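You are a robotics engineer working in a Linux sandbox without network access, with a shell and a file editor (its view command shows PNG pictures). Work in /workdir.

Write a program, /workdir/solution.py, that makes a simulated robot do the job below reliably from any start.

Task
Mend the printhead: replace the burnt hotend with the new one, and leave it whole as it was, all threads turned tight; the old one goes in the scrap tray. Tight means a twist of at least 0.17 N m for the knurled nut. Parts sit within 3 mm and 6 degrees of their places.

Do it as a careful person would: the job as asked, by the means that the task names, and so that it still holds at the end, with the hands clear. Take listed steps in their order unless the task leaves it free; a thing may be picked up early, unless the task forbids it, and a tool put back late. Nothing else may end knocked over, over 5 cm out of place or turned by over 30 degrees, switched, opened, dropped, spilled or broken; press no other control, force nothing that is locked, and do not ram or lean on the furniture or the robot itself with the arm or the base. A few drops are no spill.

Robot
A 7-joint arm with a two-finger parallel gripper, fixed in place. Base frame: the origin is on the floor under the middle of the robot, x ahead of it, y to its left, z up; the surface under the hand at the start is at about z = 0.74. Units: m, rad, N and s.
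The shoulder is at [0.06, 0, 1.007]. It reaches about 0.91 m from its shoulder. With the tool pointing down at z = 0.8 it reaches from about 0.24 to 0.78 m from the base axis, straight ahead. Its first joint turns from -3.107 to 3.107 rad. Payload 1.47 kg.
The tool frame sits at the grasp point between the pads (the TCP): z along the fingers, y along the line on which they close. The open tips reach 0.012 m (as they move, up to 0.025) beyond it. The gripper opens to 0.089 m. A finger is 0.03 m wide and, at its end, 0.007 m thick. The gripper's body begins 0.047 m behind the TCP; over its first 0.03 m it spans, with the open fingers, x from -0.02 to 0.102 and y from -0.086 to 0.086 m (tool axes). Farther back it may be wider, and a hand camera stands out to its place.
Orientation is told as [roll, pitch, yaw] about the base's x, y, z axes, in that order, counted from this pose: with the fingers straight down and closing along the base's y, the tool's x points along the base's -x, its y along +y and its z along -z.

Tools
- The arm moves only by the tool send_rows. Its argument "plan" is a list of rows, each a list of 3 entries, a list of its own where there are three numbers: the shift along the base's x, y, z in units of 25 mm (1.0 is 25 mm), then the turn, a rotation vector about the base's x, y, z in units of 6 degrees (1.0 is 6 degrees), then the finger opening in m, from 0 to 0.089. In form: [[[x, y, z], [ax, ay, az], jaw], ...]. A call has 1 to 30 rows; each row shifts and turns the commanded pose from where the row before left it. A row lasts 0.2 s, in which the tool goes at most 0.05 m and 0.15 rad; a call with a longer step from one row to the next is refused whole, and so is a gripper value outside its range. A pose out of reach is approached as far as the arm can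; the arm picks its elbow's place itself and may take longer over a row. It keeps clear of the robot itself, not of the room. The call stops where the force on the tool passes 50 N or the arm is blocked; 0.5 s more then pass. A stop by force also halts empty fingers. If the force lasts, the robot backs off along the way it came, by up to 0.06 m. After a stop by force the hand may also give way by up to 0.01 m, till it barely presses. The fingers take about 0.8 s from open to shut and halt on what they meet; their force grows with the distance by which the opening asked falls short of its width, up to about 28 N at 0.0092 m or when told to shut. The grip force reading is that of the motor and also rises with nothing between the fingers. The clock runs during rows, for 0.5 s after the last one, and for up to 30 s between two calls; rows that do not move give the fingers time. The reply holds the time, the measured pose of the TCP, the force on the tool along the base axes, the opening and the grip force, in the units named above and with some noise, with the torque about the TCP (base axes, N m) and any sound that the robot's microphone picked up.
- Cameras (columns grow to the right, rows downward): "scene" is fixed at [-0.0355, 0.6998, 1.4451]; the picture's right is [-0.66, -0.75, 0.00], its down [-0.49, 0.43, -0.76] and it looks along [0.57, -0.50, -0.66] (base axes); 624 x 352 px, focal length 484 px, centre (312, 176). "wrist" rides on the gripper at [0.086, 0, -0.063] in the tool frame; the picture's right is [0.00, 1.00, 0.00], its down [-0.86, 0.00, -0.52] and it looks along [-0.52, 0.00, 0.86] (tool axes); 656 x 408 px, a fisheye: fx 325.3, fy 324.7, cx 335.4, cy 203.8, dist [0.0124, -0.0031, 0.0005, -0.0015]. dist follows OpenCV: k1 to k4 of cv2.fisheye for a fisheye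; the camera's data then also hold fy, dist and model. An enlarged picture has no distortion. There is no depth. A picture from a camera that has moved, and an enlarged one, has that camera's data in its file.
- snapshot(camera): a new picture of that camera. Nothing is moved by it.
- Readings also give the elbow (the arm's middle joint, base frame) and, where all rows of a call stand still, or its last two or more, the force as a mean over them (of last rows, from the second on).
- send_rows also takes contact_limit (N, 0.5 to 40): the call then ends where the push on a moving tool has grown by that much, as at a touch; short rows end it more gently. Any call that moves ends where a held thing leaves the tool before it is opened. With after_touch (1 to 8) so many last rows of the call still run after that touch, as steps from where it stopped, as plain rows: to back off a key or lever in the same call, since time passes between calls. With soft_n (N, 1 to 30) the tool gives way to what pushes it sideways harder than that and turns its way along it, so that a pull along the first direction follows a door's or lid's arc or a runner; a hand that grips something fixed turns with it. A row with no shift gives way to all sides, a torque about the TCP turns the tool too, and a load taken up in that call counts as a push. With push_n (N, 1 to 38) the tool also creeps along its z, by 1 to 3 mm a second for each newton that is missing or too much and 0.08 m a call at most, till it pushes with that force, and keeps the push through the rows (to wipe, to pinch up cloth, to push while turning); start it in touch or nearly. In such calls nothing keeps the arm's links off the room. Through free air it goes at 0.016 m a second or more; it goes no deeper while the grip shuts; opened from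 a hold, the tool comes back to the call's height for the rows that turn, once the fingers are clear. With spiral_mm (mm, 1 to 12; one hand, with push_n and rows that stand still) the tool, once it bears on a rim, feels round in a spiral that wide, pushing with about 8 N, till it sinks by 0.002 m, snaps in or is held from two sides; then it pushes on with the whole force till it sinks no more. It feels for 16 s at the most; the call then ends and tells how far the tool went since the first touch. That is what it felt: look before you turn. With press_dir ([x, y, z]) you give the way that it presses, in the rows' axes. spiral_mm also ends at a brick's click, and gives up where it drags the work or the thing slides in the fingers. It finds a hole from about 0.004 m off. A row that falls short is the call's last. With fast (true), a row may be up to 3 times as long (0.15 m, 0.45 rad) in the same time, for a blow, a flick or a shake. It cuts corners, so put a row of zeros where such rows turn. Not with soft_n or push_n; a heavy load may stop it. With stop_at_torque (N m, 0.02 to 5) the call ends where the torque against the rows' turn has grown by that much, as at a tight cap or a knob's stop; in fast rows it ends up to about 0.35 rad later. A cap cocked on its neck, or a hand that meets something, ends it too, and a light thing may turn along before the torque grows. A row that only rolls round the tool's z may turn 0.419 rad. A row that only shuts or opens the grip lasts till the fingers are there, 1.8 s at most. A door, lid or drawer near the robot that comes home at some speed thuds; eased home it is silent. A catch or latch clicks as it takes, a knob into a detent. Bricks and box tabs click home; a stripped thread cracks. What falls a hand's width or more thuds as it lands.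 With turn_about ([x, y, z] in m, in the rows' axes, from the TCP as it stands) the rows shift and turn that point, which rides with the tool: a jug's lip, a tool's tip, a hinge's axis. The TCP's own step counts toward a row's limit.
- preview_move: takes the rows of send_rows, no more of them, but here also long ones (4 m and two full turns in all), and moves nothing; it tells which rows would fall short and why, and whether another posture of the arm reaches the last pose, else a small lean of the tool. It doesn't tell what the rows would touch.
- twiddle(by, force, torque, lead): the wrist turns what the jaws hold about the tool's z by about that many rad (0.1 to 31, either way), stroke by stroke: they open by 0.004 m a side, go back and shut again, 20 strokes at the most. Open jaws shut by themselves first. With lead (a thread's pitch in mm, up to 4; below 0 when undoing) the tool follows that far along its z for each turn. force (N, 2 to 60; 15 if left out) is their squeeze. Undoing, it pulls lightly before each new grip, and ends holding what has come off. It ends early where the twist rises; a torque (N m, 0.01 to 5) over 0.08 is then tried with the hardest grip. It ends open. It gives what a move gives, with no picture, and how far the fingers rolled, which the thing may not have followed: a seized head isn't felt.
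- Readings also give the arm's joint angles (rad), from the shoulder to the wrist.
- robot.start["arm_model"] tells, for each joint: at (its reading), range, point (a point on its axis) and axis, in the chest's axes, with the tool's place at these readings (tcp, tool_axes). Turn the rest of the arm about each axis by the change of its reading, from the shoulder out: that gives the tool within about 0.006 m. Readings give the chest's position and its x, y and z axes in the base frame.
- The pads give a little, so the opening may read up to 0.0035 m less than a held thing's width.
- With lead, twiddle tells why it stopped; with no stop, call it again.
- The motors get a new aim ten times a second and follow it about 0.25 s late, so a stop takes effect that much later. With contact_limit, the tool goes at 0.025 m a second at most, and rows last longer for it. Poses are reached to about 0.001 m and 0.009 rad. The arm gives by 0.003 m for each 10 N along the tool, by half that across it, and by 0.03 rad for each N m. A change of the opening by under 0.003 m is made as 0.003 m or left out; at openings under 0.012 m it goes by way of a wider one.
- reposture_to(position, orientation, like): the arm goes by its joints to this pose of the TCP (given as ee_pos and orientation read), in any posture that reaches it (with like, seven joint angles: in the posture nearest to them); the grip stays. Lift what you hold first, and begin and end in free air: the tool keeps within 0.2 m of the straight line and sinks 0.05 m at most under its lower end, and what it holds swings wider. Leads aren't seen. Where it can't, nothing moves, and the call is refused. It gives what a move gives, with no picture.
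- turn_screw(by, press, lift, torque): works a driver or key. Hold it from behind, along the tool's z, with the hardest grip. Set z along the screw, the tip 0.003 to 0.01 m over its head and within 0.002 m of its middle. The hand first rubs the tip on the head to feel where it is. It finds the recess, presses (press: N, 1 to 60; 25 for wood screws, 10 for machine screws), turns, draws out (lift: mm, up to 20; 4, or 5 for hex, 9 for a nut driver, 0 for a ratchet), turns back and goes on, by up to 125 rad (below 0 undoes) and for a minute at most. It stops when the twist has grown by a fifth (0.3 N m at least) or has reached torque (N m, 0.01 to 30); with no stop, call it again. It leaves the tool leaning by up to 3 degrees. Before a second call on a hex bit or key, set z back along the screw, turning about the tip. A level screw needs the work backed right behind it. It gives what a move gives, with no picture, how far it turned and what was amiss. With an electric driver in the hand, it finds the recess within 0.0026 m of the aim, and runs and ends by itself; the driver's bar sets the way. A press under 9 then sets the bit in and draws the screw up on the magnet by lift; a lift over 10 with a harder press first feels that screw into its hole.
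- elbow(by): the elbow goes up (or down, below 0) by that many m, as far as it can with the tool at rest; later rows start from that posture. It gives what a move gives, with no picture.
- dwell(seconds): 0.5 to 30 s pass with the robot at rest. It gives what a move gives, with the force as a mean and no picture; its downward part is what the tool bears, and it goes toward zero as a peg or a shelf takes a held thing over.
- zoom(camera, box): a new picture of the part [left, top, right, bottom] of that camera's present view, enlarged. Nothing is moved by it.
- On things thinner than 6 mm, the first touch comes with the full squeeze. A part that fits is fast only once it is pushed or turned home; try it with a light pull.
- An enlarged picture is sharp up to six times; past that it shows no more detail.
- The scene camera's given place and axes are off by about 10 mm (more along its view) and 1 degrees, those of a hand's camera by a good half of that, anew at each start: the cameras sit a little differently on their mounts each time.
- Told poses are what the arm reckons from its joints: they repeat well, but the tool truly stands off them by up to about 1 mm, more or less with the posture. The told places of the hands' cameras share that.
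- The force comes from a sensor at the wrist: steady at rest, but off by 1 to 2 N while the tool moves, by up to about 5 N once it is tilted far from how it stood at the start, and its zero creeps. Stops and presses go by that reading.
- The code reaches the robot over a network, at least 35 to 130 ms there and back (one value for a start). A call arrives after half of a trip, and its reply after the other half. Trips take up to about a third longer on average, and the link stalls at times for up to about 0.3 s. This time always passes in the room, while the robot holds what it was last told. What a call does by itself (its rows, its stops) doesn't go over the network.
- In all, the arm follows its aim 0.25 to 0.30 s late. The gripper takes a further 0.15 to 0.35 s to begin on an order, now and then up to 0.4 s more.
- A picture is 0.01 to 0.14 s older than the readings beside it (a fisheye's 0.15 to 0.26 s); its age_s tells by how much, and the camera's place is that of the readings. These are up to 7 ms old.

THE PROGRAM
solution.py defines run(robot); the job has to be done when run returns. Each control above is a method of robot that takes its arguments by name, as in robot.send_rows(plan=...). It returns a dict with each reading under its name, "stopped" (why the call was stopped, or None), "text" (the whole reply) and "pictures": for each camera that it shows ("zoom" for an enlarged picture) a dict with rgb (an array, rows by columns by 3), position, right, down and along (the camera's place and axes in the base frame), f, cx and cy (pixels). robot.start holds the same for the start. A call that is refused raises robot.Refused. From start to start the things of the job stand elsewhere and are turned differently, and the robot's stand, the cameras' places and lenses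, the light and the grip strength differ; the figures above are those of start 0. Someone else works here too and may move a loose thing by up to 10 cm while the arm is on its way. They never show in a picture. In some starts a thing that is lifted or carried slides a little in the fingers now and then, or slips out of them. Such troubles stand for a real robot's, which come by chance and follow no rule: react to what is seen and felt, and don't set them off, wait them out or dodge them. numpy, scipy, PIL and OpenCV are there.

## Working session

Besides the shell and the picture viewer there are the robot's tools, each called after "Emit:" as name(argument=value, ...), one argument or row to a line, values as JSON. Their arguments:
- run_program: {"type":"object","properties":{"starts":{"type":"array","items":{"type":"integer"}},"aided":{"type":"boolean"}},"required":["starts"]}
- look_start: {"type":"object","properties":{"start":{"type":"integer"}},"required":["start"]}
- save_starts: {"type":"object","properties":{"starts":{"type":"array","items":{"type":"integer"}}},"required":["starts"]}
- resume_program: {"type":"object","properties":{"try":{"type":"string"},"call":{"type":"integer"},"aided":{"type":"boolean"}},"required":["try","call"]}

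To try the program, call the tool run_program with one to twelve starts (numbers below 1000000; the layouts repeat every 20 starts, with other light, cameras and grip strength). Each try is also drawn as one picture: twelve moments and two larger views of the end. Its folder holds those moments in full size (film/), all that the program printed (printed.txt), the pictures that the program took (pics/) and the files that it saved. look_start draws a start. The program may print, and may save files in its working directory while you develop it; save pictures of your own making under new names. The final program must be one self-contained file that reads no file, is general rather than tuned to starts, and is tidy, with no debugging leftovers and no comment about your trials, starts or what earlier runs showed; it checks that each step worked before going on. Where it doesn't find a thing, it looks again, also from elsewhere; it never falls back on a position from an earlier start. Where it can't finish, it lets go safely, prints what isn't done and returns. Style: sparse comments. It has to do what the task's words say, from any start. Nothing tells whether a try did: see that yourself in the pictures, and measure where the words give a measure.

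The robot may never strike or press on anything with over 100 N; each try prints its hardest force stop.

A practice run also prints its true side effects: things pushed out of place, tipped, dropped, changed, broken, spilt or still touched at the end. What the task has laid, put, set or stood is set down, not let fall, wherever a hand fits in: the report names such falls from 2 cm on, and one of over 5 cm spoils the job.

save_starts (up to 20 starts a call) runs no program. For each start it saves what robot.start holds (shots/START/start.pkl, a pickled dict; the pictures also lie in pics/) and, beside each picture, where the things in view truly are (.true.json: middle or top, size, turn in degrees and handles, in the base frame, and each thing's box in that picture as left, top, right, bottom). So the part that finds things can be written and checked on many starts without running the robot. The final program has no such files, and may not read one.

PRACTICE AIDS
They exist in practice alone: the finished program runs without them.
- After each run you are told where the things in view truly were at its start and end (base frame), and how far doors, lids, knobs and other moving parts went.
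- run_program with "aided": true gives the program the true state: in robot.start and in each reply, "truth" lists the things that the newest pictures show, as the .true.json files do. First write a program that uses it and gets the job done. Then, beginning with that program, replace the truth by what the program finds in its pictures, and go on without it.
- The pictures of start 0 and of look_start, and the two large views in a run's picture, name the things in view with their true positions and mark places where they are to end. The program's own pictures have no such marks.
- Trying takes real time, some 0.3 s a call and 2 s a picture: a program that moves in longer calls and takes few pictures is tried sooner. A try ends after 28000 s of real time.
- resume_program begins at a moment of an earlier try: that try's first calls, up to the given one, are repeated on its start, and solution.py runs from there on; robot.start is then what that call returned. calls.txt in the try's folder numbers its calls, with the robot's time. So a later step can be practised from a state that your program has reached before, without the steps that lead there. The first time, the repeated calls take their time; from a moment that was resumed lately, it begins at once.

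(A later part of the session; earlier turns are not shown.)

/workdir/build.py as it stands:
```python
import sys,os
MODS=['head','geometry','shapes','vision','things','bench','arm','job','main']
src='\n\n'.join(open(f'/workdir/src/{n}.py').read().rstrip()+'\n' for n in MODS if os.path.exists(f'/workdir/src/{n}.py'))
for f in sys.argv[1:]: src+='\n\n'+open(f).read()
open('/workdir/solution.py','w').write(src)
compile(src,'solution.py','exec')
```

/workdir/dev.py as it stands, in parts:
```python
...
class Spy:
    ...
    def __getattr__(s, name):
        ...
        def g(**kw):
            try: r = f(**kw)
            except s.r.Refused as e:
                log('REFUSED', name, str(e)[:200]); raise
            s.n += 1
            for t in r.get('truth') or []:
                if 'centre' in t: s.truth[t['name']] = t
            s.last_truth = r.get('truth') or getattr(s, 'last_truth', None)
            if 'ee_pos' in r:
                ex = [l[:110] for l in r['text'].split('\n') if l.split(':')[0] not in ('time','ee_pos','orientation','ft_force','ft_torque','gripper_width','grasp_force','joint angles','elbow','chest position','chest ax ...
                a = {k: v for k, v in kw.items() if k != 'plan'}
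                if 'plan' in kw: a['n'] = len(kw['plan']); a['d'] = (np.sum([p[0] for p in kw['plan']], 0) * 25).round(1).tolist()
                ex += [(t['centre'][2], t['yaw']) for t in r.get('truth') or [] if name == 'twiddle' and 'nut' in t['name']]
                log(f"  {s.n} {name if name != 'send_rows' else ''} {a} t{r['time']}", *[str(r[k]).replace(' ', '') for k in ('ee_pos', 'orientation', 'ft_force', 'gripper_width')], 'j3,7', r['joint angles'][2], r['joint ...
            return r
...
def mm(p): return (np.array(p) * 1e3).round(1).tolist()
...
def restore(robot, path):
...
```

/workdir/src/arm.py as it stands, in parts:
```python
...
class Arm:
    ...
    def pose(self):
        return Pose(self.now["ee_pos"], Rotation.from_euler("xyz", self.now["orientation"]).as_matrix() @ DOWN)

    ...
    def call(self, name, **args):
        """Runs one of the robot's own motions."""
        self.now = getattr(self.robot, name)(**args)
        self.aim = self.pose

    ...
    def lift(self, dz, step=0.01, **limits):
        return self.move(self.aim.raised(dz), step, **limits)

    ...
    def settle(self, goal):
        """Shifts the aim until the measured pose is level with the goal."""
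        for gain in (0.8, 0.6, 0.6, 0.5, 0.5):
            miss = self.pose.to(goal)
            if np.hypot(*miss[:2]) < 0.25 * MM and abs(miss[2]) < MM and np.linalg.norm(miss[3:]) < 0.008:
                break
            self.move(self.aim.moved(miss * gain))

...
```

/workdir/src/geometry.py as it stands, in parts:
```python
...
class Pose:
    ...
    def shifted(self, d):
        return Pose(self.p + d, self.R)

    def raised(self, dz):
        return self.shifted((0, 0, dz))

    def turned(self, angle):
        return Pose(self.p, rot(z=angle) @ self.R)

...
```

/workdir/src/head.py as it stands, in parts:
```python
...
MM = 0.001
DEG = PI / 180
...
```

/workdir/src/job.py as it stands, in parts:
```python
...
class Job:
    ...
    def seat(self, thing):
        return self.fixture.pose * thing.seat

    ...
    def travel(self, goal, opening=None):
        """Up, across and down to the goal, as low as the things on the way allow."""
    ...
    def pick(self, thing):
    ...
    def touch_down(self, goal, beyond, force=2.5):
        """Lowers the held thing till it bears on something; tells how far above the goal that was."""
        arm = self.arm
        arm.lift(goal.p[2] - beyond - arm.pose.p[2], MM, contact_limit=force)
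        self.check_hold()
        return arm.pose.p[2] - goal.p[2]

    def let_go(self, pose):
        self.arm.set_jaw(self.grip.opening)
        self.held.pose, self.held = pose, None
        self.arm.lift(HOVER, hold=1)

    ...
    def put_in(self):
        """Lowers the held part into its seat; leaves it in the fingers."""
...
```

```bash
cd /workdir && tail -2 runs/012_start0/calls.txt; grep saved runs/012_start0/log.txt; cat > e2.py <<'E'
def run(robot):
    job = restore(robot, '/workdir/runs/012_start0/state_heldclam.pkl'); arm = job.arm
    def trial(off, turn, kw):
        thing = job.held; target = job.seat(thing); goal = target * job.in_hand.inv
        job.travel(goal.raised(thing.entry + 3 * MM)); g = goal.shifted(target.R @ np.array(off) * MM).turned(turn * DEG)
        arm.settle(g.raised(thing.entry + 2 * MM)); gap = job.touch_down(goal, 2 * MM, 3); t0 = arm.now['time']
        o = [thing.name, off, turn, 'gap', round(gap / MM, 1), mm(target.R.T @ (arm.pose.p - goal.p))]
        if gap > 1.5 * MM:
            arm.call('send_rows', plan=[[[0, 0, 0], [0, 0, 0], 0.0]] * 3, **kw)
            o += ['->', mm(target.R.T @ (arm.pose.p - goal.p)), round(arm.now['time'] - t0), arm.now['ft_force'], arm.now['text'].split('\n')[-1][:150]]
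        print(*o); arm.lift(goal.p[2] + thing.entry + 3 * MM - arm.aim.p[2], 3 * MM)
    kw = dict(push_n=8, spiral_mm=2)
    for off, turn in (((1, 0, 0), 0), ((0, 1.2, 0), 0), ((-2, 1, 0), 0), ((0, 0, 0), 1.5)): trial(off, turn, kw)
    job.let_go(job.put_in()); job.pick(job.fan); job.travel((job.seat(job.fan) * job.in_hand.inv).raised(0.02))
    for off, turn in (((1, 0, 0), 0), ((0, 1.2, 0), 0), ((-1.5, -1, 0), 0), ((0, 0, 0), 2)): trial(off, turn, kw)
E
python3 build.py dev.py e2.py
```

```text
356 886.5 s send_rows
357 888.2 s send_rows
== saved nuts call 119
== saved open call 175
== saved scrapped call 196
== saved heldnew  call 230
== saved heldclam call 257
== saved heldfan call 306
== saved heldfan  call 343
== saved closed call 357
```

Emit:
resume_program(
  try="012_start0",
  call=257,
)

```text
start 0: the program crashed; ended at 984 s after 101 calls; force stops 0; side effects: ph fan is still touched; picture: runs/013_start0/film.png
truly, at the start (base frame, m): new hotend middle [0.482, 0.379, 0.751], turned 98.0 degrees; purple clamp middle [0.465, 0.27, 0.774], turned -90.0 degrees; black fan middle [0.465, 0.27, 0.793], turned -90.0 degrees; grey fan cover middle [0.465, 0.27, 0.798], turned -90.0 degrees; knurled nut middle [0.465, 0.303, 0.813], turned -90.0 degrees; knurled nut middle [0.465, 0.237, 0.813], turned -90.0 degrees; burnt hotend middle [0.458, 0.27, 0.769], turned -90.0 degrees; scrap tray top [0.453, 0.48, 0.744], turned -84.0 degrees; leaflet middle [0.691, 0.235, 0.873], turned -88.0 degrees
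truly, at the end (base frame, m): new hotend middle [0.459, 0.269, 0.769], turned -90.0 degrees; purple clamp middle [0.465, 0.269, 0.774], turned -90.0 degrees; black fan middle [0.462, 0.266, 0.798], turned -91.0 degrees; grey fan cover middle [0.427, 0.091, 0.748], turned -90.0 degrees; knurled nut middle [0.382, 0.376, 0.747], turned -88.0 degrees; knurled nut middle [0.436, 0.177, 0.747], turned -90.0 degrees; burnt hotend middle [0.448, 0.481, 0.755], turned 6.0 degrees; scrap tray top [0.453, 0.48, 0.744], turned -84.0 degrees; leaflet middle [0.691, 0.235, 0.873], turned -88.0 degrees; scrap tray middle [0.453, 0.48, 0.753], turned -84.0 degrees
clamp (1, 0, 0) 0 gap 0.6 [0.6, -0.3, 0.6]
clamp (0, 1.2, 0) 0 gap 60.5 [-0.0, 1.8, 60.5] -> [1.0, 0.5, 0.3] 9 [-0.3, -0.2, 0.3] stopped in row 3: it sank and bears again, or is held from two sides; the commanded pose is now the measured one
clamp (-2, 1, 0) 0 gap 60.5 [-2.2, 0.9, 60.5] -> [0.2, 0.0, 0.4] 8 [0.1, -0.4, 0.1] stopped in row 3: it sank and bears again, or is held from two sides; the commanded pose is now the measured one
clamp (0, 0, 0) 1.5 gap 46.1 [0.6, -0.2, 46.1] -> [0.3, 0.6, 0.3] 12 [0.1, -0.2, 0.8] stopped in row 3: it sank and bears again, or is held from two sides; the commanded pose is now the measured one
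clamp gap -1.0 [0.2, -0.4, 0.6]
fan (1, 0, 0) 0 gap 4.1 [0.8, -0.4, 4.1] -> [0.1, 0.6, 0.2] 17 [0.6, 0.5, 8.1] chest axes: [[1.0, 0.0, 0.0001], [0.0, 1.0, 0.0001], [-0.0001, -0.0001, 1.0]]
fan (0, 1.2, 0) 0 gap 4.0 [0.8, 1.9, 4.0] -> [1.2, 1.2, 3.6] 17 [1.7, -0.3, 6.9] chest axes: [[1.0, 0.0, 0.0001], [0.0, 1.0, 0.0001], [-0.0001, -0.0001, 1.0]]
fan (-1.5, -1, 0) 0 gap 4.2 [-1.5, -1.2, 4.2] -> [1.4, -0.8, 0.1] 17 [4.0, 4.9, 7.2] chest axes: [[1.0, 0.0, 0.0], [0.0, 1.0, -0.0001], [0.0, 0.0001, 1.0]]
!! 358 the arm was stopped on its way: stopped in row 2: the force on the tool changed by as much as was asked; the commanded pose now lies on the row's line, as far along as the tool got
Traceback (most recent call last):
  File "solution.py", line 1311, in run
    for off, turn in (((1, 0, 0), 0), ((0, 1.2, 0), 0), ((-1.5, -1, 0), 0), ((0, 0, 0), 2)): trial(off, turn, kw)
                                                                                             ~~~~~^^^^^^^^^^^^^^^
  File "solution.py", line 1301, in trial
    job.travel(goal.raised(thing.entry + 3 * MM)); g = goal.shifted(target.R @ np.array(off) * MM).turned(turn * DEG)
    ~~~~~~~~~~^^^^^^^^^^^^^^^^^^^^^^^^^^^^^^^^^^^
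  File "solution.py", line 891, in travel
    raise Setback(f"the arm was stopped on its way: {arm.stopped or 'out of reach'}")
<run_path>.Setback: the arm was stopped on its way: stopped in row 2: the force on the tool changed by as much as was asked; the commanded pose now lies on the row's line, as far along as the tool got
```

```bash
cd /workdir && ls && ls src runs && wc -l src/*
```

```text
build.py
cal0.pkl
dev.py
dev0.py
dev1.py
e1.py
e2.py
mont.py
pics
runs
shots
solution.py
src
start0
t1.py
t2.py
t3.py
t4.py
t5.py
vt.py
runs:
002_start0
003_start0
004_start0
005_start0
006_start0
007_start1
007_start11
007_start13
007_start14
007_start17
007_start2
007_start3
007_start4
007_start5
007_start6
007_start8
007_start9
008_start0
009_start0
010_start0
011_start0
012_start0
013_start0

src:
arm.py
bench.py
geometry.py
head.py
job.py
shapes.py
things.py
vision.py
  107 src/arm.py
   87 src/bench.py
  172 src/geometry.py
   21 src/head.py
  388 src/job.py
  119 src/shapes.py
   63 src/things.py
  252 src/vision.py
 1209 total
```

```bash
cd /workdir && cat src/job.py
```

```text
# The job

LYING = (3 * MM, 3 * MM, 0.2 * MM, 0.003, 0.003, 0.08)
ON_STUD = (0.2 * MM, 0.2 * MM, 3 * MM, 0.003, 0.003, 0.001)
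IN_HAND = (4 * MM, 0.6 * MM, 3 * MM, 0.005, 0.06, 0.01)
HOVER = 35 * MM


class Job:
    def __init__(self, robot):
        self.robot, self.arm = robot, Arm(robot)
        self.nuts, self.cover, self.fan, self.clamp, self.burnt, self.new, self.tray = make_things()
        self.fixture = Thing("fixture", fixture_shape(), 1)
        self.things = [self.fixture, *self.nuts, self.cover, self.fan, self.clamp, self.burnt, self.new, self.tray]
        self.bench = self.held = self.grip = self.in_hand = None

    def bodies(self, *but):
        return [(t.shape, t.pose) for t in self.things if t.pose and t is not self.held and t not in but]

    def seat(self, thing):
        return self.fixture.pose * thing.seat

    def over(self, x, y, z, yaw):
        return self.fixture.pose * hand(x, y, z, yaw * DEG)

    # Moving

    def fits(self, tool, opening, heights):
        """Whether the hand can stand there with that opening."""
        opening = round(opening, 3)
        return (self.arm.reaches(tool) and self.bench.headroom(heights, tool(finger_points(opening))) > 0.5 * MM
                and self.bench.headroom(heights, tool(body_points(opening))) > 4 * MM)

    def travel(self, goal, opening=None):
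        """Up, across and down to the goal, as low as the things on the way allow."""
        arm = self.arm
        widths = {round(w, 3) for w in (arm.width, opening or arm.width)}
        points = [f(w) for w in widths for f in (finger_points, body_points)]
        if self.held:
            points.append(self.in_hand(box_points(self.held.shape)))
        points, heights = np.concatenate(points), grow(self.bench.heights(self.bodies()), 6 * MM)
        way = [arm.aim] + arm.line(Pose((*goal.p[:2], arm.aim.p[2]), goal.R), 0.015)
        need = np.array([tool.p[2] - self.bench.headroom(heights, tool(points)) + 8 * MM for tool in way])
        need[[0, -1]] = np.maximum(need[[0, -1]], (arm.aim.p[2], goal.p[2]))
        k = np.arange(len(way))
        need = (need - 0.012 * (np.abs(k[:, None] - k) - 1).clip(0)).max(1)
        went = need[0] < arm.aim.p[2] + MM or arm.lift(need[0] - arm.aim.p[2])
        arm.jaw = opening or arm.jaw
        went = went and arm.follow([tool.raised(z - tool.p[2]) for tool, z in zip(way, need)][1:], hold=1)
        if went and arm.aim.p[2] > goal.p[2] + MM:
            went = arm.move(goal, 0.01, hold=1, contact_limit=8)
        if np.linalg.norm(arm.pose.p - arm.aim.p) > 1.5 * MM:
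            arm.aim = arm.pose
        self.check_hold()
        if not went:
            raise Setback(f"the arm was stopped on its way: {arm.stopped or 'out of reach'}")

    # Finding

    def find_printhead(self):
        shape = printhead_shape([*self.nuts, self.cover, self.clamp])
        places = grid(0.85, 6 * MM) + (0, 0, TABLE)
        places = places[np.abs(np.hypot(places[:, 0], places[:, 1]) - 0.55) < 0.3]

        def candidates(view):
            found = hunt(view, shape, places, np.arange(24) * 15 * DEG)[:1]
            # Of its two like sides, the nozzle's is the one toward the robot.
            return [(score, pose if pose.R[:, 1] @ pose.p > 0 else pose.turned(PI)) for score, pose in found]

        def lookouts():
            seen = [c for pic in self.robot.start["pictures"].values() for c in candidates(View(pic))]
            for _, pose in sorted(seen, key=lambda c: -c[0]):
                yield pose * hand(-0.02, -0.12, 0.29)
            for angle in np.array((30, 60, 0, -30, -60, 90)) * DEG:
                yield at(yaw=angle) * hand(0.42, 0, TABLE + 0.33, -PI / 2)

        for tool in lookouts():
            try:
                self.swing_to(tool)
            except self.robot.Refused:
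                continue
            for score, pose in candidates(self.arm.snapshot()):
                if score > 0.12:
                    self.fixture.pose = pose
                    return shape
        raise Unfinished("the printhead was not found")

    def swing_to(self, tool):
        """Goes to a high pose with the elbow up, which leaves the wrist free to turn."""
        arm = self.arm
        if arm.aim.p[2] < TABLE + 0.32:
            arm.lift(TABLE + 0.32 - arm.aim.p[2], 0.03)
        arm.call("reposture_to", position=tool.p.tolist(), orientation=[0, 0, float(heading(tool))],
                 like=[float(azimuth(tool.p)), 0, 0, 1.9, 0, 1.4, float(wrist_angle(tool))])
        arm.aim = tool
        arm.move(tool, hold=1)

    def get_bearings(self):
        """Finds the fixture, the hand camera's true place, the tray, the new hotend and the free mat."""
        arm, shape = self.arm, self.find_printhead()
        surveys = []
        for x, yaw in ((0.08, 0), (-0.08, -180)):
            arm.move(self.over(x, -0.04, 0.27, yaw), 0.03, hold=2)
            surveys.append(arm.snapshot())
        arm.mount.cast = np.mean([view.mat_colour[:2] for view in surveys], 0) - MAT_CHROMA
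        self.bench = Bench(self.fixture.pose, surveys, [(shape, self.fixture.pose)])
        views = []
        for x, y, yaw in ((0, 0, -180), (0, -0.02, -90), (0.03, -0.04, 0), (-0.02, 0.01, 0)):
            self.travel(self.over(x, y, 0.14, yaw))
            views.append(arm.zoom(self.fixture.pose((0, 0, 0.03)), 0.1))
        self.fixture.pose = self.fit_mount(views, shape, self.fixture.pose)
        for part in (*self.nuts, self.cover, self.fan, self.clamp, self.burnt):
            part.pose = self.seat(part)
        for thing in (self.tray, self.new):
            thing.pose = next(iter(self.guesses(thing, surveys)), None)
        self.bench = Bench(self.fixture.pose, surveys, self.bodies())

    def fit_mount(self, views, shape, rough):
        mount, fits = self.arm.mount, []
        for guess in (rough, rough.turned(PI)):
            mount.pose = mount.told
            poses = [guess.turned(a * DEG) for a in (-4, -2, 0, 2, 4)]
            seen = [best_shift(view, shape, poses, grid(24 * MM, MM))[0] for view in views]
            # Each view places the fixture off by the mount's error, which turns with the tool.
            A = np.concatenate([np.c_[np.eye(2), -view.tool.R[:2, :2]] for view in views])
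            x = np.linalg.lstsq(A, np.concatenate([pose.p[:2] for pose in seen]), rcond=None)[0]
            mount.pose = mount.told.shifted((*x[2:], 0))
            pose = at(*x[:2], TABLE, guess.yaw + np.median([wrap(s.yaw - guess.yaw) for s in seen]))
            pose = calibrate(views, shape, pose)
            fits.append((np.mean([view.support(shape, pose) for view in views]), pose, mount.pose))
        support, pose, mount.pose = max(fits, key=lambda fit: fit[0])
        if support < 0.6:
            raise Unfinished("the printhead could not be made out from close by")
        return at(*pose.p[:2], TABLE, pose.yaw)

    def guesses(self, thing, views):
        """Where the pictures suggest that the thing lies, the likeliest first."""
        cells = self.bench.cells[::2, ::2].reshape(-1, 3)
        below = self.bench.read(self.bench.relief(self.bodies(thing)), cells)
        places = (cells + np.outer(below + thing.lie, (0, 0, 1)))[below < 0.02]
        for other in self.things:
            if other is not thing and other.pose and other.name == thing.name:
                places = places[np.linalg.norm((places - other.pose.p)[:, :2], axis=1) > 0.02]
        found = sorted((f for view in views for f in hunt(view, thing.shape, places, thing.yaws)), key=lambda f: -f[0])
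        poses = []
        for score, pose in found:
            if score > 0.05 and all(np.linalg.norm(pose.p - p.p) > 0.015 for p in poses):
                poses.append(pose)
        if thing.pose:
            poses = [min(thing.twins(pose), key=lambda p: abs(wrap(p.yaw - thing.pose.yaw))) for pose in poses]
        return poses[:3]

    def sight(self, thing, guess, reach=10 * MM):
        """The thing's pose from a close picture, or None if it is not about there."""
        shape, others = thing.shape, self.bodies(thing)
        view = self.arm.zoom(guess(shape.middle), max(0.07, shape.radius + 0.025))
        turns = (0,) if thing in self.nuts else np.arange(-9, 10, 3) * DEG
        pose, _ = best_shift(view, shape, [guess.turned(a) for a in turns], grid(reach, 0.8 * MM), others)
        pose = refine(view, shape, pose, LYING, others)
        if view.support(shape, pose, others) > 0.42:
            return at(*pose.p[:2], guess.p[2], pose.yaw)
        return None

    def best_grip(self, thing, pose):
        heights = self.bench.heights(self.bodies(thing))
        grips = sorted(thing.grips, key=lambda g: g.cost)
        return next((g for g in grips if self.fits(pose * g.pose, g.opening, heights)), None)

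    def inspect(self, thing, guess):
        """Goes over the guessed place and looks. True if the thing is there."""
        grip = self.best_grip(thing, guess)
        if grip:
            self.travel((guess * grip.pose).raised(HOVER), grip.opening)
        else:
            self.travel(self.lookout(guess.p, 0.13))
        pose = self.sight(thing, guess)
        thing.pose = pose or thing.pose
        return pose is not None

    def lookout(self, point, height, turn=0.0):
        """A pose from which the hand camera shows that point."""
        for back in np.arange(0, 0.3, 0.02):
            tool = at(*point[:2], 0, azimuth(point)) * hand(-back, 0, TABLE + height, turn - PI / 2)
            if self.arm.reaches(tool):
                break
        return tool.raised(max(0, 0.02 - self.bench.headroom(self.bench.leaflet + TABLE, tool(body_points(0.089)))))

    def locate(self, thing):
        """Leaves the hand over the thing, its pose fresh. Looks further afield if it has gone."""
        if thing.pose and self.inspect(thing, thing.pose):
            return
        tools = [self.lookout(thing.pose.p, 0.22)] if thing.pose else []
        tools += [self.over(x, y, 0.27, yaw) for x, y, yaw in ((0.08, -0.04, 0), (-0.08, -0.04, -180),
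                                                               (0, -0.1, -90), (0.12, -0.1, -150), (-0.12, -0.1, -30))]
        for tool in filter(self.arm.reaches, tools):
            self.travel(tool, 0.089)
            view = self.arm.snapshot()
            for guess in self.guesses(thing, [view]):
                if self.inspect(thing, guess):
                    self.bench.update(view, self.bodies())
                    return
        raise Unfinished(f"the {thing.name} was not found")

    # Taking hold

    def approach(self, thing):
        """Brings the open fingers round the thing."""
        arm = self.arm
        self.locate(thing)
        grip = self.best_grip(thing, thing.pose)
        if not grip:
            raise Setback(f"the fingers have no room at the {thing.name}")
        goal = thing.pose * grip.pose
        if np.abs(arm.aim.to(goal)[3:]).max() > 0.2 or abs(arm.jaw - grip.opening) > MM:
            self.travel(goal.raised(HOVER), grip.opening)
        arm.move(goal.raised(HOVER - 8 * MM))
        if not arm.move(goal, 5 * MM, hold=1, contact_limit=6):
            raise Setback(f"the fingers met something at the {thing.name}")
        pose = self.sight(thing, thing.pose, 4 * MM)
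        if not pose or np.linalg.norm(pose.p - thing.pose.p) > 2.5 * MM:
            raise Setback(f"the {thing.name} has moved")
        thing.pose, self.grip = pose, grip
        arm.settle(pose * grip.pose)

    def pick(self, thing):
        self.approach(thing)
        self.arm.set_jaw(0)
        if abs(self.arm.width - self.grip.width) > 3 * MM:
            self.arm.set_jaw(self.grip.opening)
            raise Setback(f"the {thing.name} was not gripped well")
        self.held, self.in_hand = thing, self.grip.pose.inv
        self.arm.lift(6 * MM, 2 * MM)
        self.check_hold()

    def check_hold(self):
        thing = self.held
        if thing and ("left the tool" in self.arm.stopped or self.arm.width < self.grip.width - 4 * MM):
            self.held, last = None, self.arm.pose * self.in_hand
            thing.pose = at(*last.p[:2], TABLE + thing.lie, last.yaw)
            raise Setback(f"the {thing.name} slipped out of the fingers")

    def regard(self):
        """Measures how the held thing sits in the fingers."""
        shape, guess = self.held.shape, self.arm.pose * self.in_hand
        view = self.arm.zoom(guess(shape.middle), max(0.06, shape.radius + 0.015))
        tool, pivot = view.tool, at(z=18 * MM)
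        poses = [tool * pivot * Pose(R=rot(y=a * DEG)) * pivot.inv * self.in_hand for a in range(-12, 13, 3)]
        pose, _ = best_shift(view, shape, poses, grid(7 * MM, 0.7 * MM)[:, (0, 2, 1)] @ tool.R.T, self.bodies())
        pose = refine(view, shape, pose, IN_HAND, self.bodies(), tool.R)
        if view.support(shape, pose, self.bodies()) > 0.42:
            self.in_hand = tool.inv * pose
            return True
        return False

    # Putting down

    def touch_down(self, goal, beyond, force=2.5):
        """Lowers the held thing till it bears on something; tells how far above the goal that was."""
        arm = self.arm
        arm.lift(goal.p[2] - beyond - arm.pose.p[2], MM, contact_limit=force)
        self.check_hold()
        return arm.pose.p[2] - goal.p[2]

    def let_go(self, pose):
        self.arm.set_jaw(self.grip.opening)
        self.held.pose, self.held = pose, None
        self.arm.lift(HOVER, hold=1)

    def lay(self, target):
        goal = target * self.in_hand.inv
        self.arm.move(goal.raised(5 * MM), 4 * MM, contact_limit=5)
        self.check_hold()
        if self.touch_down(goal, 8 * MM) > 4 * MM:
            raise Setback(f"something is in the way of the {self.held.name}")
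        self.let_go(target)

    def free_place(self):
        """A pose on the bare mat at which the held thing can be left and taken up again."""
        thing, bench, home = self.held, self.bench, self.fixture.pose
        hands = [(finger_shape(round(t.grips[0].opening, 3)), t.pose * t.grips[0].pose)
                 for t in self.things if t.grips and t.pose and t is not thing]
        room, heights = bench.room(self.bodies() + hands), bench.heights(self.bodies())
        cells = bench.cells[::4, ::4][room[::4, ::4] > 0.02]
        fingers = self.in_hand.inv(finger_points(round(self.grip.opening, 3)))
        footprint = np.r_[box_points(thing.shape)[::3], fingers[::7]]
        options = []
        for turn in np.array((0, 180, 90, -90, 45, -45, 135, -135)) * DEG:
            pose = at(z=thing.lie, yaw=home.yaw + turn)
            gaps = bench.read(room, cells[:, None] + pose(footprint)).min(1)
            costs = np.linalg.norm(cells - home.p, axis=1) + 10 * (0.02 - gaps).clip(0) + 0.1 * (turn != 0)
            options += [(costs[k], pose.shifted(cells[k])) for k in np.argsort(costs)[:300] if gaps[k] > 3 * MM]
        for _, pose in sorted(options, key=lambda o: o[0]):
            if self.fits(pose * self.in_hand.inv, self.grip.opening, heights) and any(
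                    g.for_seat and self.fits(pose * g.pose, g.opening, heights) for g in thing.grips):
                return pose
        raise Unfinished(f"there is no room for the {thing.name}")

    def park(self):
        thing = self.held
        for _ in range(4):
            target = self.free_place()
            self.travel((target * self.in_hand.inv).raised(0.03))
            self.regard()
            self.bench.update(self.arm.snapshot(), self.bodies() + [(thing.shape, self.arm.pose * self.in_hand)])
            if self.bench.read(self.bench.room(self.bodies()), target(box_points(thing.shape))).min() > 0:
                return self.lay(target)
        raise Setback(f"no bare place was found for the {thing.name}")

    def scrap(self):
        """Lays the held hotend in the tray, as near to its middle as the arm reaches."""
        tray, thing = self.tray, self.held
        self.locate(tray)
        heights = self.bench.heights(self.bodies())
        options = [(np.linalg.norm(shift) + 0.003 * abs(wrist_angle(pose * self.in_hand.inv)), pose)
                   for shift in grid(0.02, 0.01) for yaw in np.arange(12) * 30 * DEG
                   for pose in [tray.pose * at(*shift[:2], 4 * MM + thing.lie, yaw)]]
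        walls = grow(heights, 6 * MM)
        for _, target in sorted(options, key=lambda o: o[0]):
            goal = target * self.in_hand.inv
            if self.bench.headroom(walls, target(box_points(thing.shape))) > -MM and self.fits(
                    goal, self.grip.opening, walls - MM):
                self.travel(goal.raised(0.035))
                self.regard()
                seen = self.sight(tray, tray.pose)
                if not seen or np.linalg.norm(seen.p - tray.pose.p) > 6 * MM:
                    raise Setback("the scrap tray has moved")
                return self.lay(target)
        raise Unfinished("the scrap tray is out of reach")

    def put_in(self):
        """Lowers the held part into its seat; leaves it in the fingers."""
        arm, thing = self.arm, self.held
        heights = self.bench.heights(self.bodies())
        target = next((pose for pose in thing.twins(self.seat(thing))
                       if self.fits(pose * self.in_hand.inv, self.grip.opening, heights)), None)
        if not target:
            raise Setback(f"the {thing.name} cannot be put in as it is held")
        for attempt in range(3):
            self.travel((target * self.in_hand.inv).raised(thing.entry + 8 * MM))
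            self.regard()
            goal = target * self.in_hand.inv
            arm.settle(goal.raised(thing.entry + 2 * MM))
            self.regard()
            gap = self.touch_down(goal, 2 * MM, 4)
            self.regard()
            print(thing.name, 'gap', round(gap / MM, 1), arm.now["ft_force"])
            if gap < 1.2 * MM:
                return target
        raise Setback(f"the {thing.name} did not go in")

    # Threads

    def nut_height(self, nut):
        """How far above its seat the nut is on its stud, or None if it is not there."""
        seat, others = self.seat(nut), self.bodies(nut)
        view = self.arm.zoom(seat((0, 0, 0.01)), 0.06)
        shifts = np.array([(x, y, z) for x, y, _ in grid(0.5 * MM, 0.5 * MM) for z in np.arange(-1, 13, 0.4) * MM])
        pose, _ = best_shift(view, nut.shape, [seat], shifts, others)
        pose = refine(view, nut.shape, pose, ON_STUD, others)
        if view.support(nut.shape, pose, others) > 0.42:
            nut.pose = seat.raised(pose.p[2] - seat.p[2])
            return pose.p[2] - seat.p[2]
        return None

    def square_up(self, nut):
        """Centres the open fingers on a nut that is on its stud."""
        self.grip = nut.grips[0]
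        goal = nut.pose * self.grip.pose
        self.arm.move(goal, 4 * MM)
        self.arm.raise_elbow()
        self.arm.settle(goal)

    def unscrew(self, nut):
        arm = self.arm
        self.approach(nut)
        for _ in range(12):
            arm.call("twiddle", by=-4 * PI, force=20, torque=0.6, lead=-1.0)
            if "come off" in arm.stopped:
                self.held, self.in_hand = nut, self.grip.pose.inv
                arm.jaw = 0
                return
            arm.jaw = self.grip.opening
            nut.pose = nut.pose.raised((arm.pose * self.grip.pose.inv).p[2] - nut.pose.p[2])
            self.square_up(nut)
            if self.nut_height(nut) is None:
                break
            self.square_up(nut)
        raise Setback("a nut did not come off")
```

```bash
cd /workdir && cat src/head.py src/geometry.py src/shapes.py src/things.py
```

```text
"""Replaces the printhead's burnt hotend. Things are found by fitting edge models to the pictures."""
from functools import cached_property, lru_cache

import cv2
import numpy as np
from scipy import ndimage
from scipy.spatial import ConvexHull
from scipy.spatial.transform import Rotation

PI = np.pi
MM = 0.001
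DEG = PI / 180
TABLE = 0.74


class Unfinished(Exception):
    """The job cannot go on."""


class Setback(Exception):
    """A step failed and may be tried again."""
# Geometry

def rot(x=0.0, y=0.0, z=0.0):
    return Rotation.from_rotvec((x, y, z)).as_matrix()


def rotvec(matrix):
    return Rotation.from_matrix(matrix).as_rotvec()


def wrap(angle, period=2 * PI):
    return (angle + period / 2) % period - period / 2


def azimuth(p):
    return np.arctan2(p[1], p[0])


def grid(reach, step):
    a = np.arange(-round(reach / step), round(reach / step) + 1) * step
    return np.array([(x, y, 0) for x in a for y in a])


class Pose:
    def __init__(self, p=(0, 0, 0), R=np.eye(3)):
        self.p, self.R = np.array(p, float), np.array(R, float)

    def __call__(self, pts):
        return np.asarray(pts, float) @ self.R.T + self.p

    def __mul__(self, other):
        return Pose(self(other.p), self.R @ other.R)

    @property
    def inv(self):
        return Pose(-self.R.T @ self.p, self.R.T)

    @property
    def yaw(self):
        return np.arctan2(self.R[1, 0] - self.R[0, 1], self.R[0, 0] + self.R[1, 1])

    @property
    def tilt(self):
        return np.arccos(np.clip(self.R[2, 2], -1, 1))

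    def shifted(self, d):
        return Pose(self.p + d, self.R)

    def raised(self, dz):
        return self.shifted((0, 0, dz))

    def turned(self, angle):
        return Pose(self.p, rot(z=angle) @ self.R)

    def moved(self, d):
        """Shifted by d[:3] and turned about its own origin by d[3:], both in base axes."""
        return Pose(self.p + d[:3], rot(*d[3:]) @ self.R)

    def to(self, other):
        """The move that leads to the other pose."""
        return np.r_[other.p - self.p, rotvec(other.R @ self.R.T)]


def at(x=0.0, y=0.0, z=0.0, yaw=0.0):
    return Pose((x, y, z), rot(z=yaw))


def outline(lx, ly, cut=0.0, x=0.0, y=0.0):
    a, b = lx / 2, ly / 2
    pts = [(a, b - cut), (a - cut, b), (cut - a, b), (-a, b - cut),
           (-a, cut - b), (cut - a, -b), (a - cut, -b), (a, cut - b)]
    return np.array(pts if cut else pts[::2]) + (x, y)


def circle(r, x=0.0, y=0.0, n=24):
    a = np.arange(n) * 2 * PI / n
    return np.c_[x + r * np.cos(a), y + r * np.sin(a)]


def level(poly, z):
    return np.c_[poly, np.full(len(poly), z)]


class Shape:
    """Convex solids, their edges and some coloured spots; built in mm, kept in m."""

    def __init__(self):
        self.hulls, self.faces, self.rounds, self.spots = [], [], [], {}
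        self.points, self.tangents = np.zeros((0, 3)), np.zeros((0, 3))

    @cached_property
    def corners(self):
        return np.concatenate(self.hulls)

    @cached_property
    def middle(self):
        return (self.corners.min(0) + self.corners.max(0)) / 2

    @cached_property
    def radius(self):
        return np.linalg.norm(self.corners - self.middle, axis=1).max()

    def line(self, pts, closed=False):
        pts = np.array(pts, float) * MM
        for a, b in zip(pts, np.roll(pts, -1, 0) if closed else pts[1:]):
            length = np.linalg.norm(b - a)
            n = max(1, int(length / (1.5 * MM)))
            self.points = np.r_[self.points, a + np.outer((np.arange(n) + 0.5) / n, b - a)]
            self.tangents = np.r_[self.tangents, np.tile((b - a) / length, (n, 1))]

    def ring(self, poly, z, axes=np.eye(3)):
        self.line(level(poly, z) @ axes.T, closed=True)

    def hull(self, pts):
        self.hulls.append(pts)
        self.faces.append(np.unique(ConvexHull(pts).equations.round(7), axis=0))

    def solid(self, poly, z0, z1, axes=np.eye(3)):
        self.hull(np.r_[level(poly, z0), level(poly, z1)] @ axes.T * MM)

    def prism(self, poly, z0, z1, axes=np.eye(3)):
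        self.solid(poly, z0, z1, axes)
        self.ring(poly, z0, axes)
        self.ring(poly, z1, axes)
        for x, y in poly:
            self.line(np.array([(x, y, z0), (x, y, z1)]) @ axes.T)

    def cylinder(self, r, z0, z1, x=0.0, y=0.0, axes=np.eye(3), rims=True):
        self.solid(circle(r, x, y, 16), z0, z1, axes)
        for z in (z0, z1) if rims else ():
            self.ring(circle(r, x, y, max(12, int(3 * r))), z, axes)
        self.rounds.append((axes @ (x, y, z0) * MM, axes @ (x, y, z1) * MM, r * MM))

    def spot(self, colour, pts):
        self.spots[colour] = np.array(pts, float) * MM

    def add(self, other, pose):
        for pts in other.hulls:
            self.hull(pose(pts))
        self.rounds += [(pose(a), pose(b), r) for a, b, r in other.rounds]
        self.points = np.r_[self.points, pose(other.points)]
        self.tangents = np.r_[self.tangents, other.tangents @ pose.R.T]

    def edges(self, eye):
        """Edge points and tangents, with the contours that the round solids show to the eye."""
        points, tangents = [self.points], [self.tangents]
        for a, b, r in self.rounds:
            length = np.linalg.norm(b - a)
            axis = (b - a) / length
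            to_eye = eye - a - axis * (axis @ (eye - a))
            d = max(np.linalg.norm(to_eye), 1.01 * r)
            n = max(1, int(length / (1.5 * MM)))
            for side in (-1, 1):
                off = r * (to_eye * r / d + side * np.cross(axis, to_eye) * np.sqrt(1 - (r / d) ** 2)) / d
                points.append(a + off + np.outer((np.arange(n) + 0.5) / n, b - a))
                tangents.append(np.tile(axis, (n, 1)))
        return np.concatenate(points), np.concatenate(tangents)


def hidden(points, eye, bodies):
    """Which points the (shape, pose) bodies hide from the eye."""
    out = np.zeros(len(points), bool)
    for shape, pose in bodies:
        p, e = pose.inv(points), pose.inv(eye)
        for planes in shape.faces:
            start = p @ planes[:, :3].T + planes[:, 3] + 0.25 * MM
            slope = e @ planes[:, :3].T + planes[:, 3] + 0.25 * MM - start
            t = -start / np.where(np.abs(slope) < 1e-12, 1e-12, slope)
            enter = np.where(slope < 0, t, 0).max(1, initial=0)
            leave = np.where(slope >= 0, t, 1).min(1, initial=1)
            out |= enter < leave
    return out
# Models. The fixture's x runs along its studs and its y away from the nozzle.

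ALONG_Y = np.array([[1, 0, 0], [0, 0, 1], [0, -1, 0.0]])
STUD_X, STUD_TOP = 33, 77


def tip_reach(opening):
    return np.interp(opening, (0, 0.025, 0.046, 0.06, 0.089), (0.0242, 0.025, 0.0234, 0.0211, 0.0124))


@lru_cache(maxsize=None)
def finger_shape(opening):
    s, gap, tip = Shape(), opening / 2 / MM, tip_reach(opening) / MM
    for side in (-1, 1):
        for thick, top, end in ((7.5, 45, 0), (14, 50, 8), (26, 70, 33)):
            s.solid(outline(31, thick, 0, 0, side * (gap + thick / 2)), tip - top, tip - end)
    return s


def fixture_shape():
    s = Shape()
    s.prism(outline(128, 104, 6, 0, -4), 0, 6)
    s.prism(outline(90, 76, 5, 0, -4), 6, 16.2)
    for side in (-1, 1):
        s.cylinder(2.9, 16, STUD_TOP, STUD_X * side, rims=False)
        s.solid(outline(6.4, 4, 0, 9.5 * side, 16.5), 16, 30)
    return s


def bridge_shape(height, span, arch):
    """A bar on two feet, with a hole for each stud."""
    s = Shape()
    s.solid(outline(84, 46, 4), arch, height)
    s.ring(outline(84, 46, 4), height)
    for side in (-1, 1):
        foot = np.array([(span, 23), (38, 23), (42, 19), (42, -19), (38, -23), (span, -23)]) * (side, 1)
        s.solid(foot, 0, arch + 1)
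        s.ring(foot, 0)
        for x, y in foot:
            s.line([(x, y, 0), (x, y, arch if abs(x) == span else height)])
        s.line([(-span, 23 * side, arch), (span, 23 * side, arch)])
        s.ring(circle(3.5, STUD_X * side, n=14), height)
    return s


def clamp_shape():
    s = bridge_shape(32, 20.7, 22.5)
    s.ring(outline(41, 41), 32)
    s.spot("purple", level(np.r_[outline(74, 32), outline(50, 36)], 32))
    return s


def cover_shape():
    s = bridge_shape(16, 21, 11.3)
    for x, half in ((0, 17), (7, 15), (-7, 15), (14, 9), (-14, 9)):
        s.ring(outline(3.4, 2 * half, 0, x), 16)
    s.spot("pale", level(np.r_[outline(74, 34), outline(40, 36)], 16))
    s.spot("mat", level(np.r_[outline(50, 76), outline(114, 24)], 0))
    return s


def fan_shape():
    s = Shape()
    s.prism(outline(39.7, 39.7, 2.8), 0, 15)
    s.ring(circle(18.6, n=32), 15)
    s.ring(circle(7.7), 13.2)
    s.spot("dark", level(circle(13, n=8), 13))
    s.spot("pale", level(circle(3, n=4), 13))
    s.spot("mat", level(circle(40, n=8), 0))
    return s


def nut_shape():
    s = Shape()
    s.cylinder(12.5, 1, 13.3)
    s.ring(circle(3.3, n=14), 14)
    s.spot("brass", level(circle(8, n=8), 12))
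    s.spot("other", level(circle(8, n=8), 14))
    s.spot("mat", level(circle(26, n=8), 0))
    return s


def hotend_shape(block, body):
    s = Shape()
    s.cylinder(3.9, -26, -22.1, axes=ALONG_Y, rims=False)
    s.solid(circle(1, n=4), -30.5, -26, ALONG_Y)
    s.prism(outline(17.7, 16.2), -22.1, -10.1, ALONG_Y)
    s.solid(circle(5.5, n=12), -5.2, 20.8, ALONG_Y)
    for y in -5.2 + 4.08 * np.arange(7):
        s.cylinder(11, y, y + 1.55, axes=ALONG_Y)
    s.cylinder(6, 20.8, 27.1, axes=ALONG_Y, rims=False)
    s.cylinder(8, 27.1, 30.7, axes=ALONG_Y)
    s.spot(block, level(outline(8, 5, 0, 0, -16), 6))
    s.spot(body, [(x, y, 6) for x in (-2, 2) for y in (0, 8, 16, 24, 28)])
    s.spot("mat", level(np.r_[outline(48, 36), [(0, 46), (0, -46)]], -11))
    return s


def tray_shape():
    s = Shape()
    s.ring(outline(120, 100, 5), 26)
    s.solid(outline(114, 94, 4), 0, 4)
    for side in (-1, 1):
        s.solid(outline(5, 100, 0, 57.5 * side), 0, 26)
        s.solid(outline(120, 5, 0, 0, 47.5 * side), 0, 26)
    s.spot("red", level(outline(106, 86, 20), 26))
    s.spot("not red", level(outline(150, 130, 34), 13))
    return s


def printhead_shape(parts):
    s = fixture_shape()
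    for part in parts:
        s.add(part.shape, part.seat)
    s.spot("vivid", level(np.r_[outline(62, 46), outline(84, 20)], 30).tolist()
           + [(x, y, 78) for x in (-STUD_X, STUD_X) for y in (-7, 7)])
    s.spot("other", level(np.r_[outline(80, 66, 0, 0, -4), outline(40, 20)], 16))
    s.spot("mat", [(-90, 0, 0), (90, 0, 0), (-85, -70, 0), (85, -70, 0), (-30, -85, 0), (30, -85, 0)])
    return s
# Things

DOWN = np.diag([-1.0, 1.0, -1.0])


def hand(x, y, z, yaw=0.0, lean=0.0):
    """A pose of the tool; a lean lifts its camera."""
    return Pose((x, y, z), rot(z=yaw) @ DOWN @ rot(y=lean))


class Grip:
    """The tool's pose in a thing's axes, and the width that the fingers meet there."""

    def __init__(self, pose, width, cost=0.0, for_seat=True):
        self.pose, self.width, self.cost, self.for_seat = pose, width, cost, for_seat
        self.opening = width + 11 * MM


class Thing:
    """Looks the same every 1/turns of a turn; seat is its place on the fixture, entry the way down to it."""

    def __init__(self, name, shape, turns, grips=(), seat=None, entry=0.0, lie=0.0):
        self.name, self.shape, self.turns, self.grips = name, shape, turns, grips
        self.seat, self.entry, self.lie = seat, entry, lie
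        self.pose = None

    def twins(self, pose):
        return [pose * at(yaw=2 * PI * k / self.turns) for k in range(self.turns)]

    @property
    def yaws(self):
        return np.arange(0, 2 * PI / self.turns, 15 * DEG)


def top_grips(height, width, turns):
    """Grips from above; the first keeps the thing's own direction."""
    return [Grip(hand(0, 0, height * MM, 2 * PI * k / turns, lean * DEG), width * MM,
                 abs(wrap(2 * PI * k / turns)) + lean)
            for lean in (0, 15) for k in range(turns)]


def hotend_grips(lean):
    """By the heater block with the camera over the collar; the others serve to lay it out anew."""
    def by_block(yaw, angle, cost, for_seat):
        return Grip(hand(0, -24 * MM, 0, yaw, angle * DEG) * at(z=-21 * MM), 18 * MM, cost, for_seat)

    grips = [by_block(-PI / 2, angle, abs(angle - lean) / 10, True) for angle in (0, 10, 20)]
    grips += [by_block(PI / 2, angle, 10 + abs(angle) / 10, False) for angle in (0, -10)]
    return grips + [Grip(hand(0, 8 * MM, 0, yaw, angle * DEG) * at(z=-21 * MM), 22 * MM, 12 + angle / 10, False)
                    for yaw in (-PI / 2, PI / 2) for angle in (0, 15)]


def make_things():
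    cradle = at(0, -7.3 * MM, 29 * MM)
    nuts = [Thing("nut", nut_shape(), 24, top_grips(29, 25, 12), at(side * STUD_X * MM, 0, 66 * MM), 11 * MM)
            for side in (1, -1)]
    return (nuts,
            Thing("fan cover", cover_shape(), 2, top_grips(28, 46, 2), at(z=50 * MM), 27 * MM),
            Thing("fan", fan_shape(), 4, top_grips(31, 40, 4), at(z=46 * MM), 4 * MM),
            Thing("clamp", clamp_shape(), 2, top_grips(47, 46, 2), at(z=18 * MM), 59 * MM),
            Thing("burnt hotend", hotend_shape("dark", "other"), 1, hotend_grips(20), cradle, lie=11 * MM),
            Thing("new hotend", hotend_shape("blue", "other"), 1, hotend_grips(0), cradle, 12 * MM, 11 * MM),
            Thing("scrap tray", tray_shape(), 2))
```

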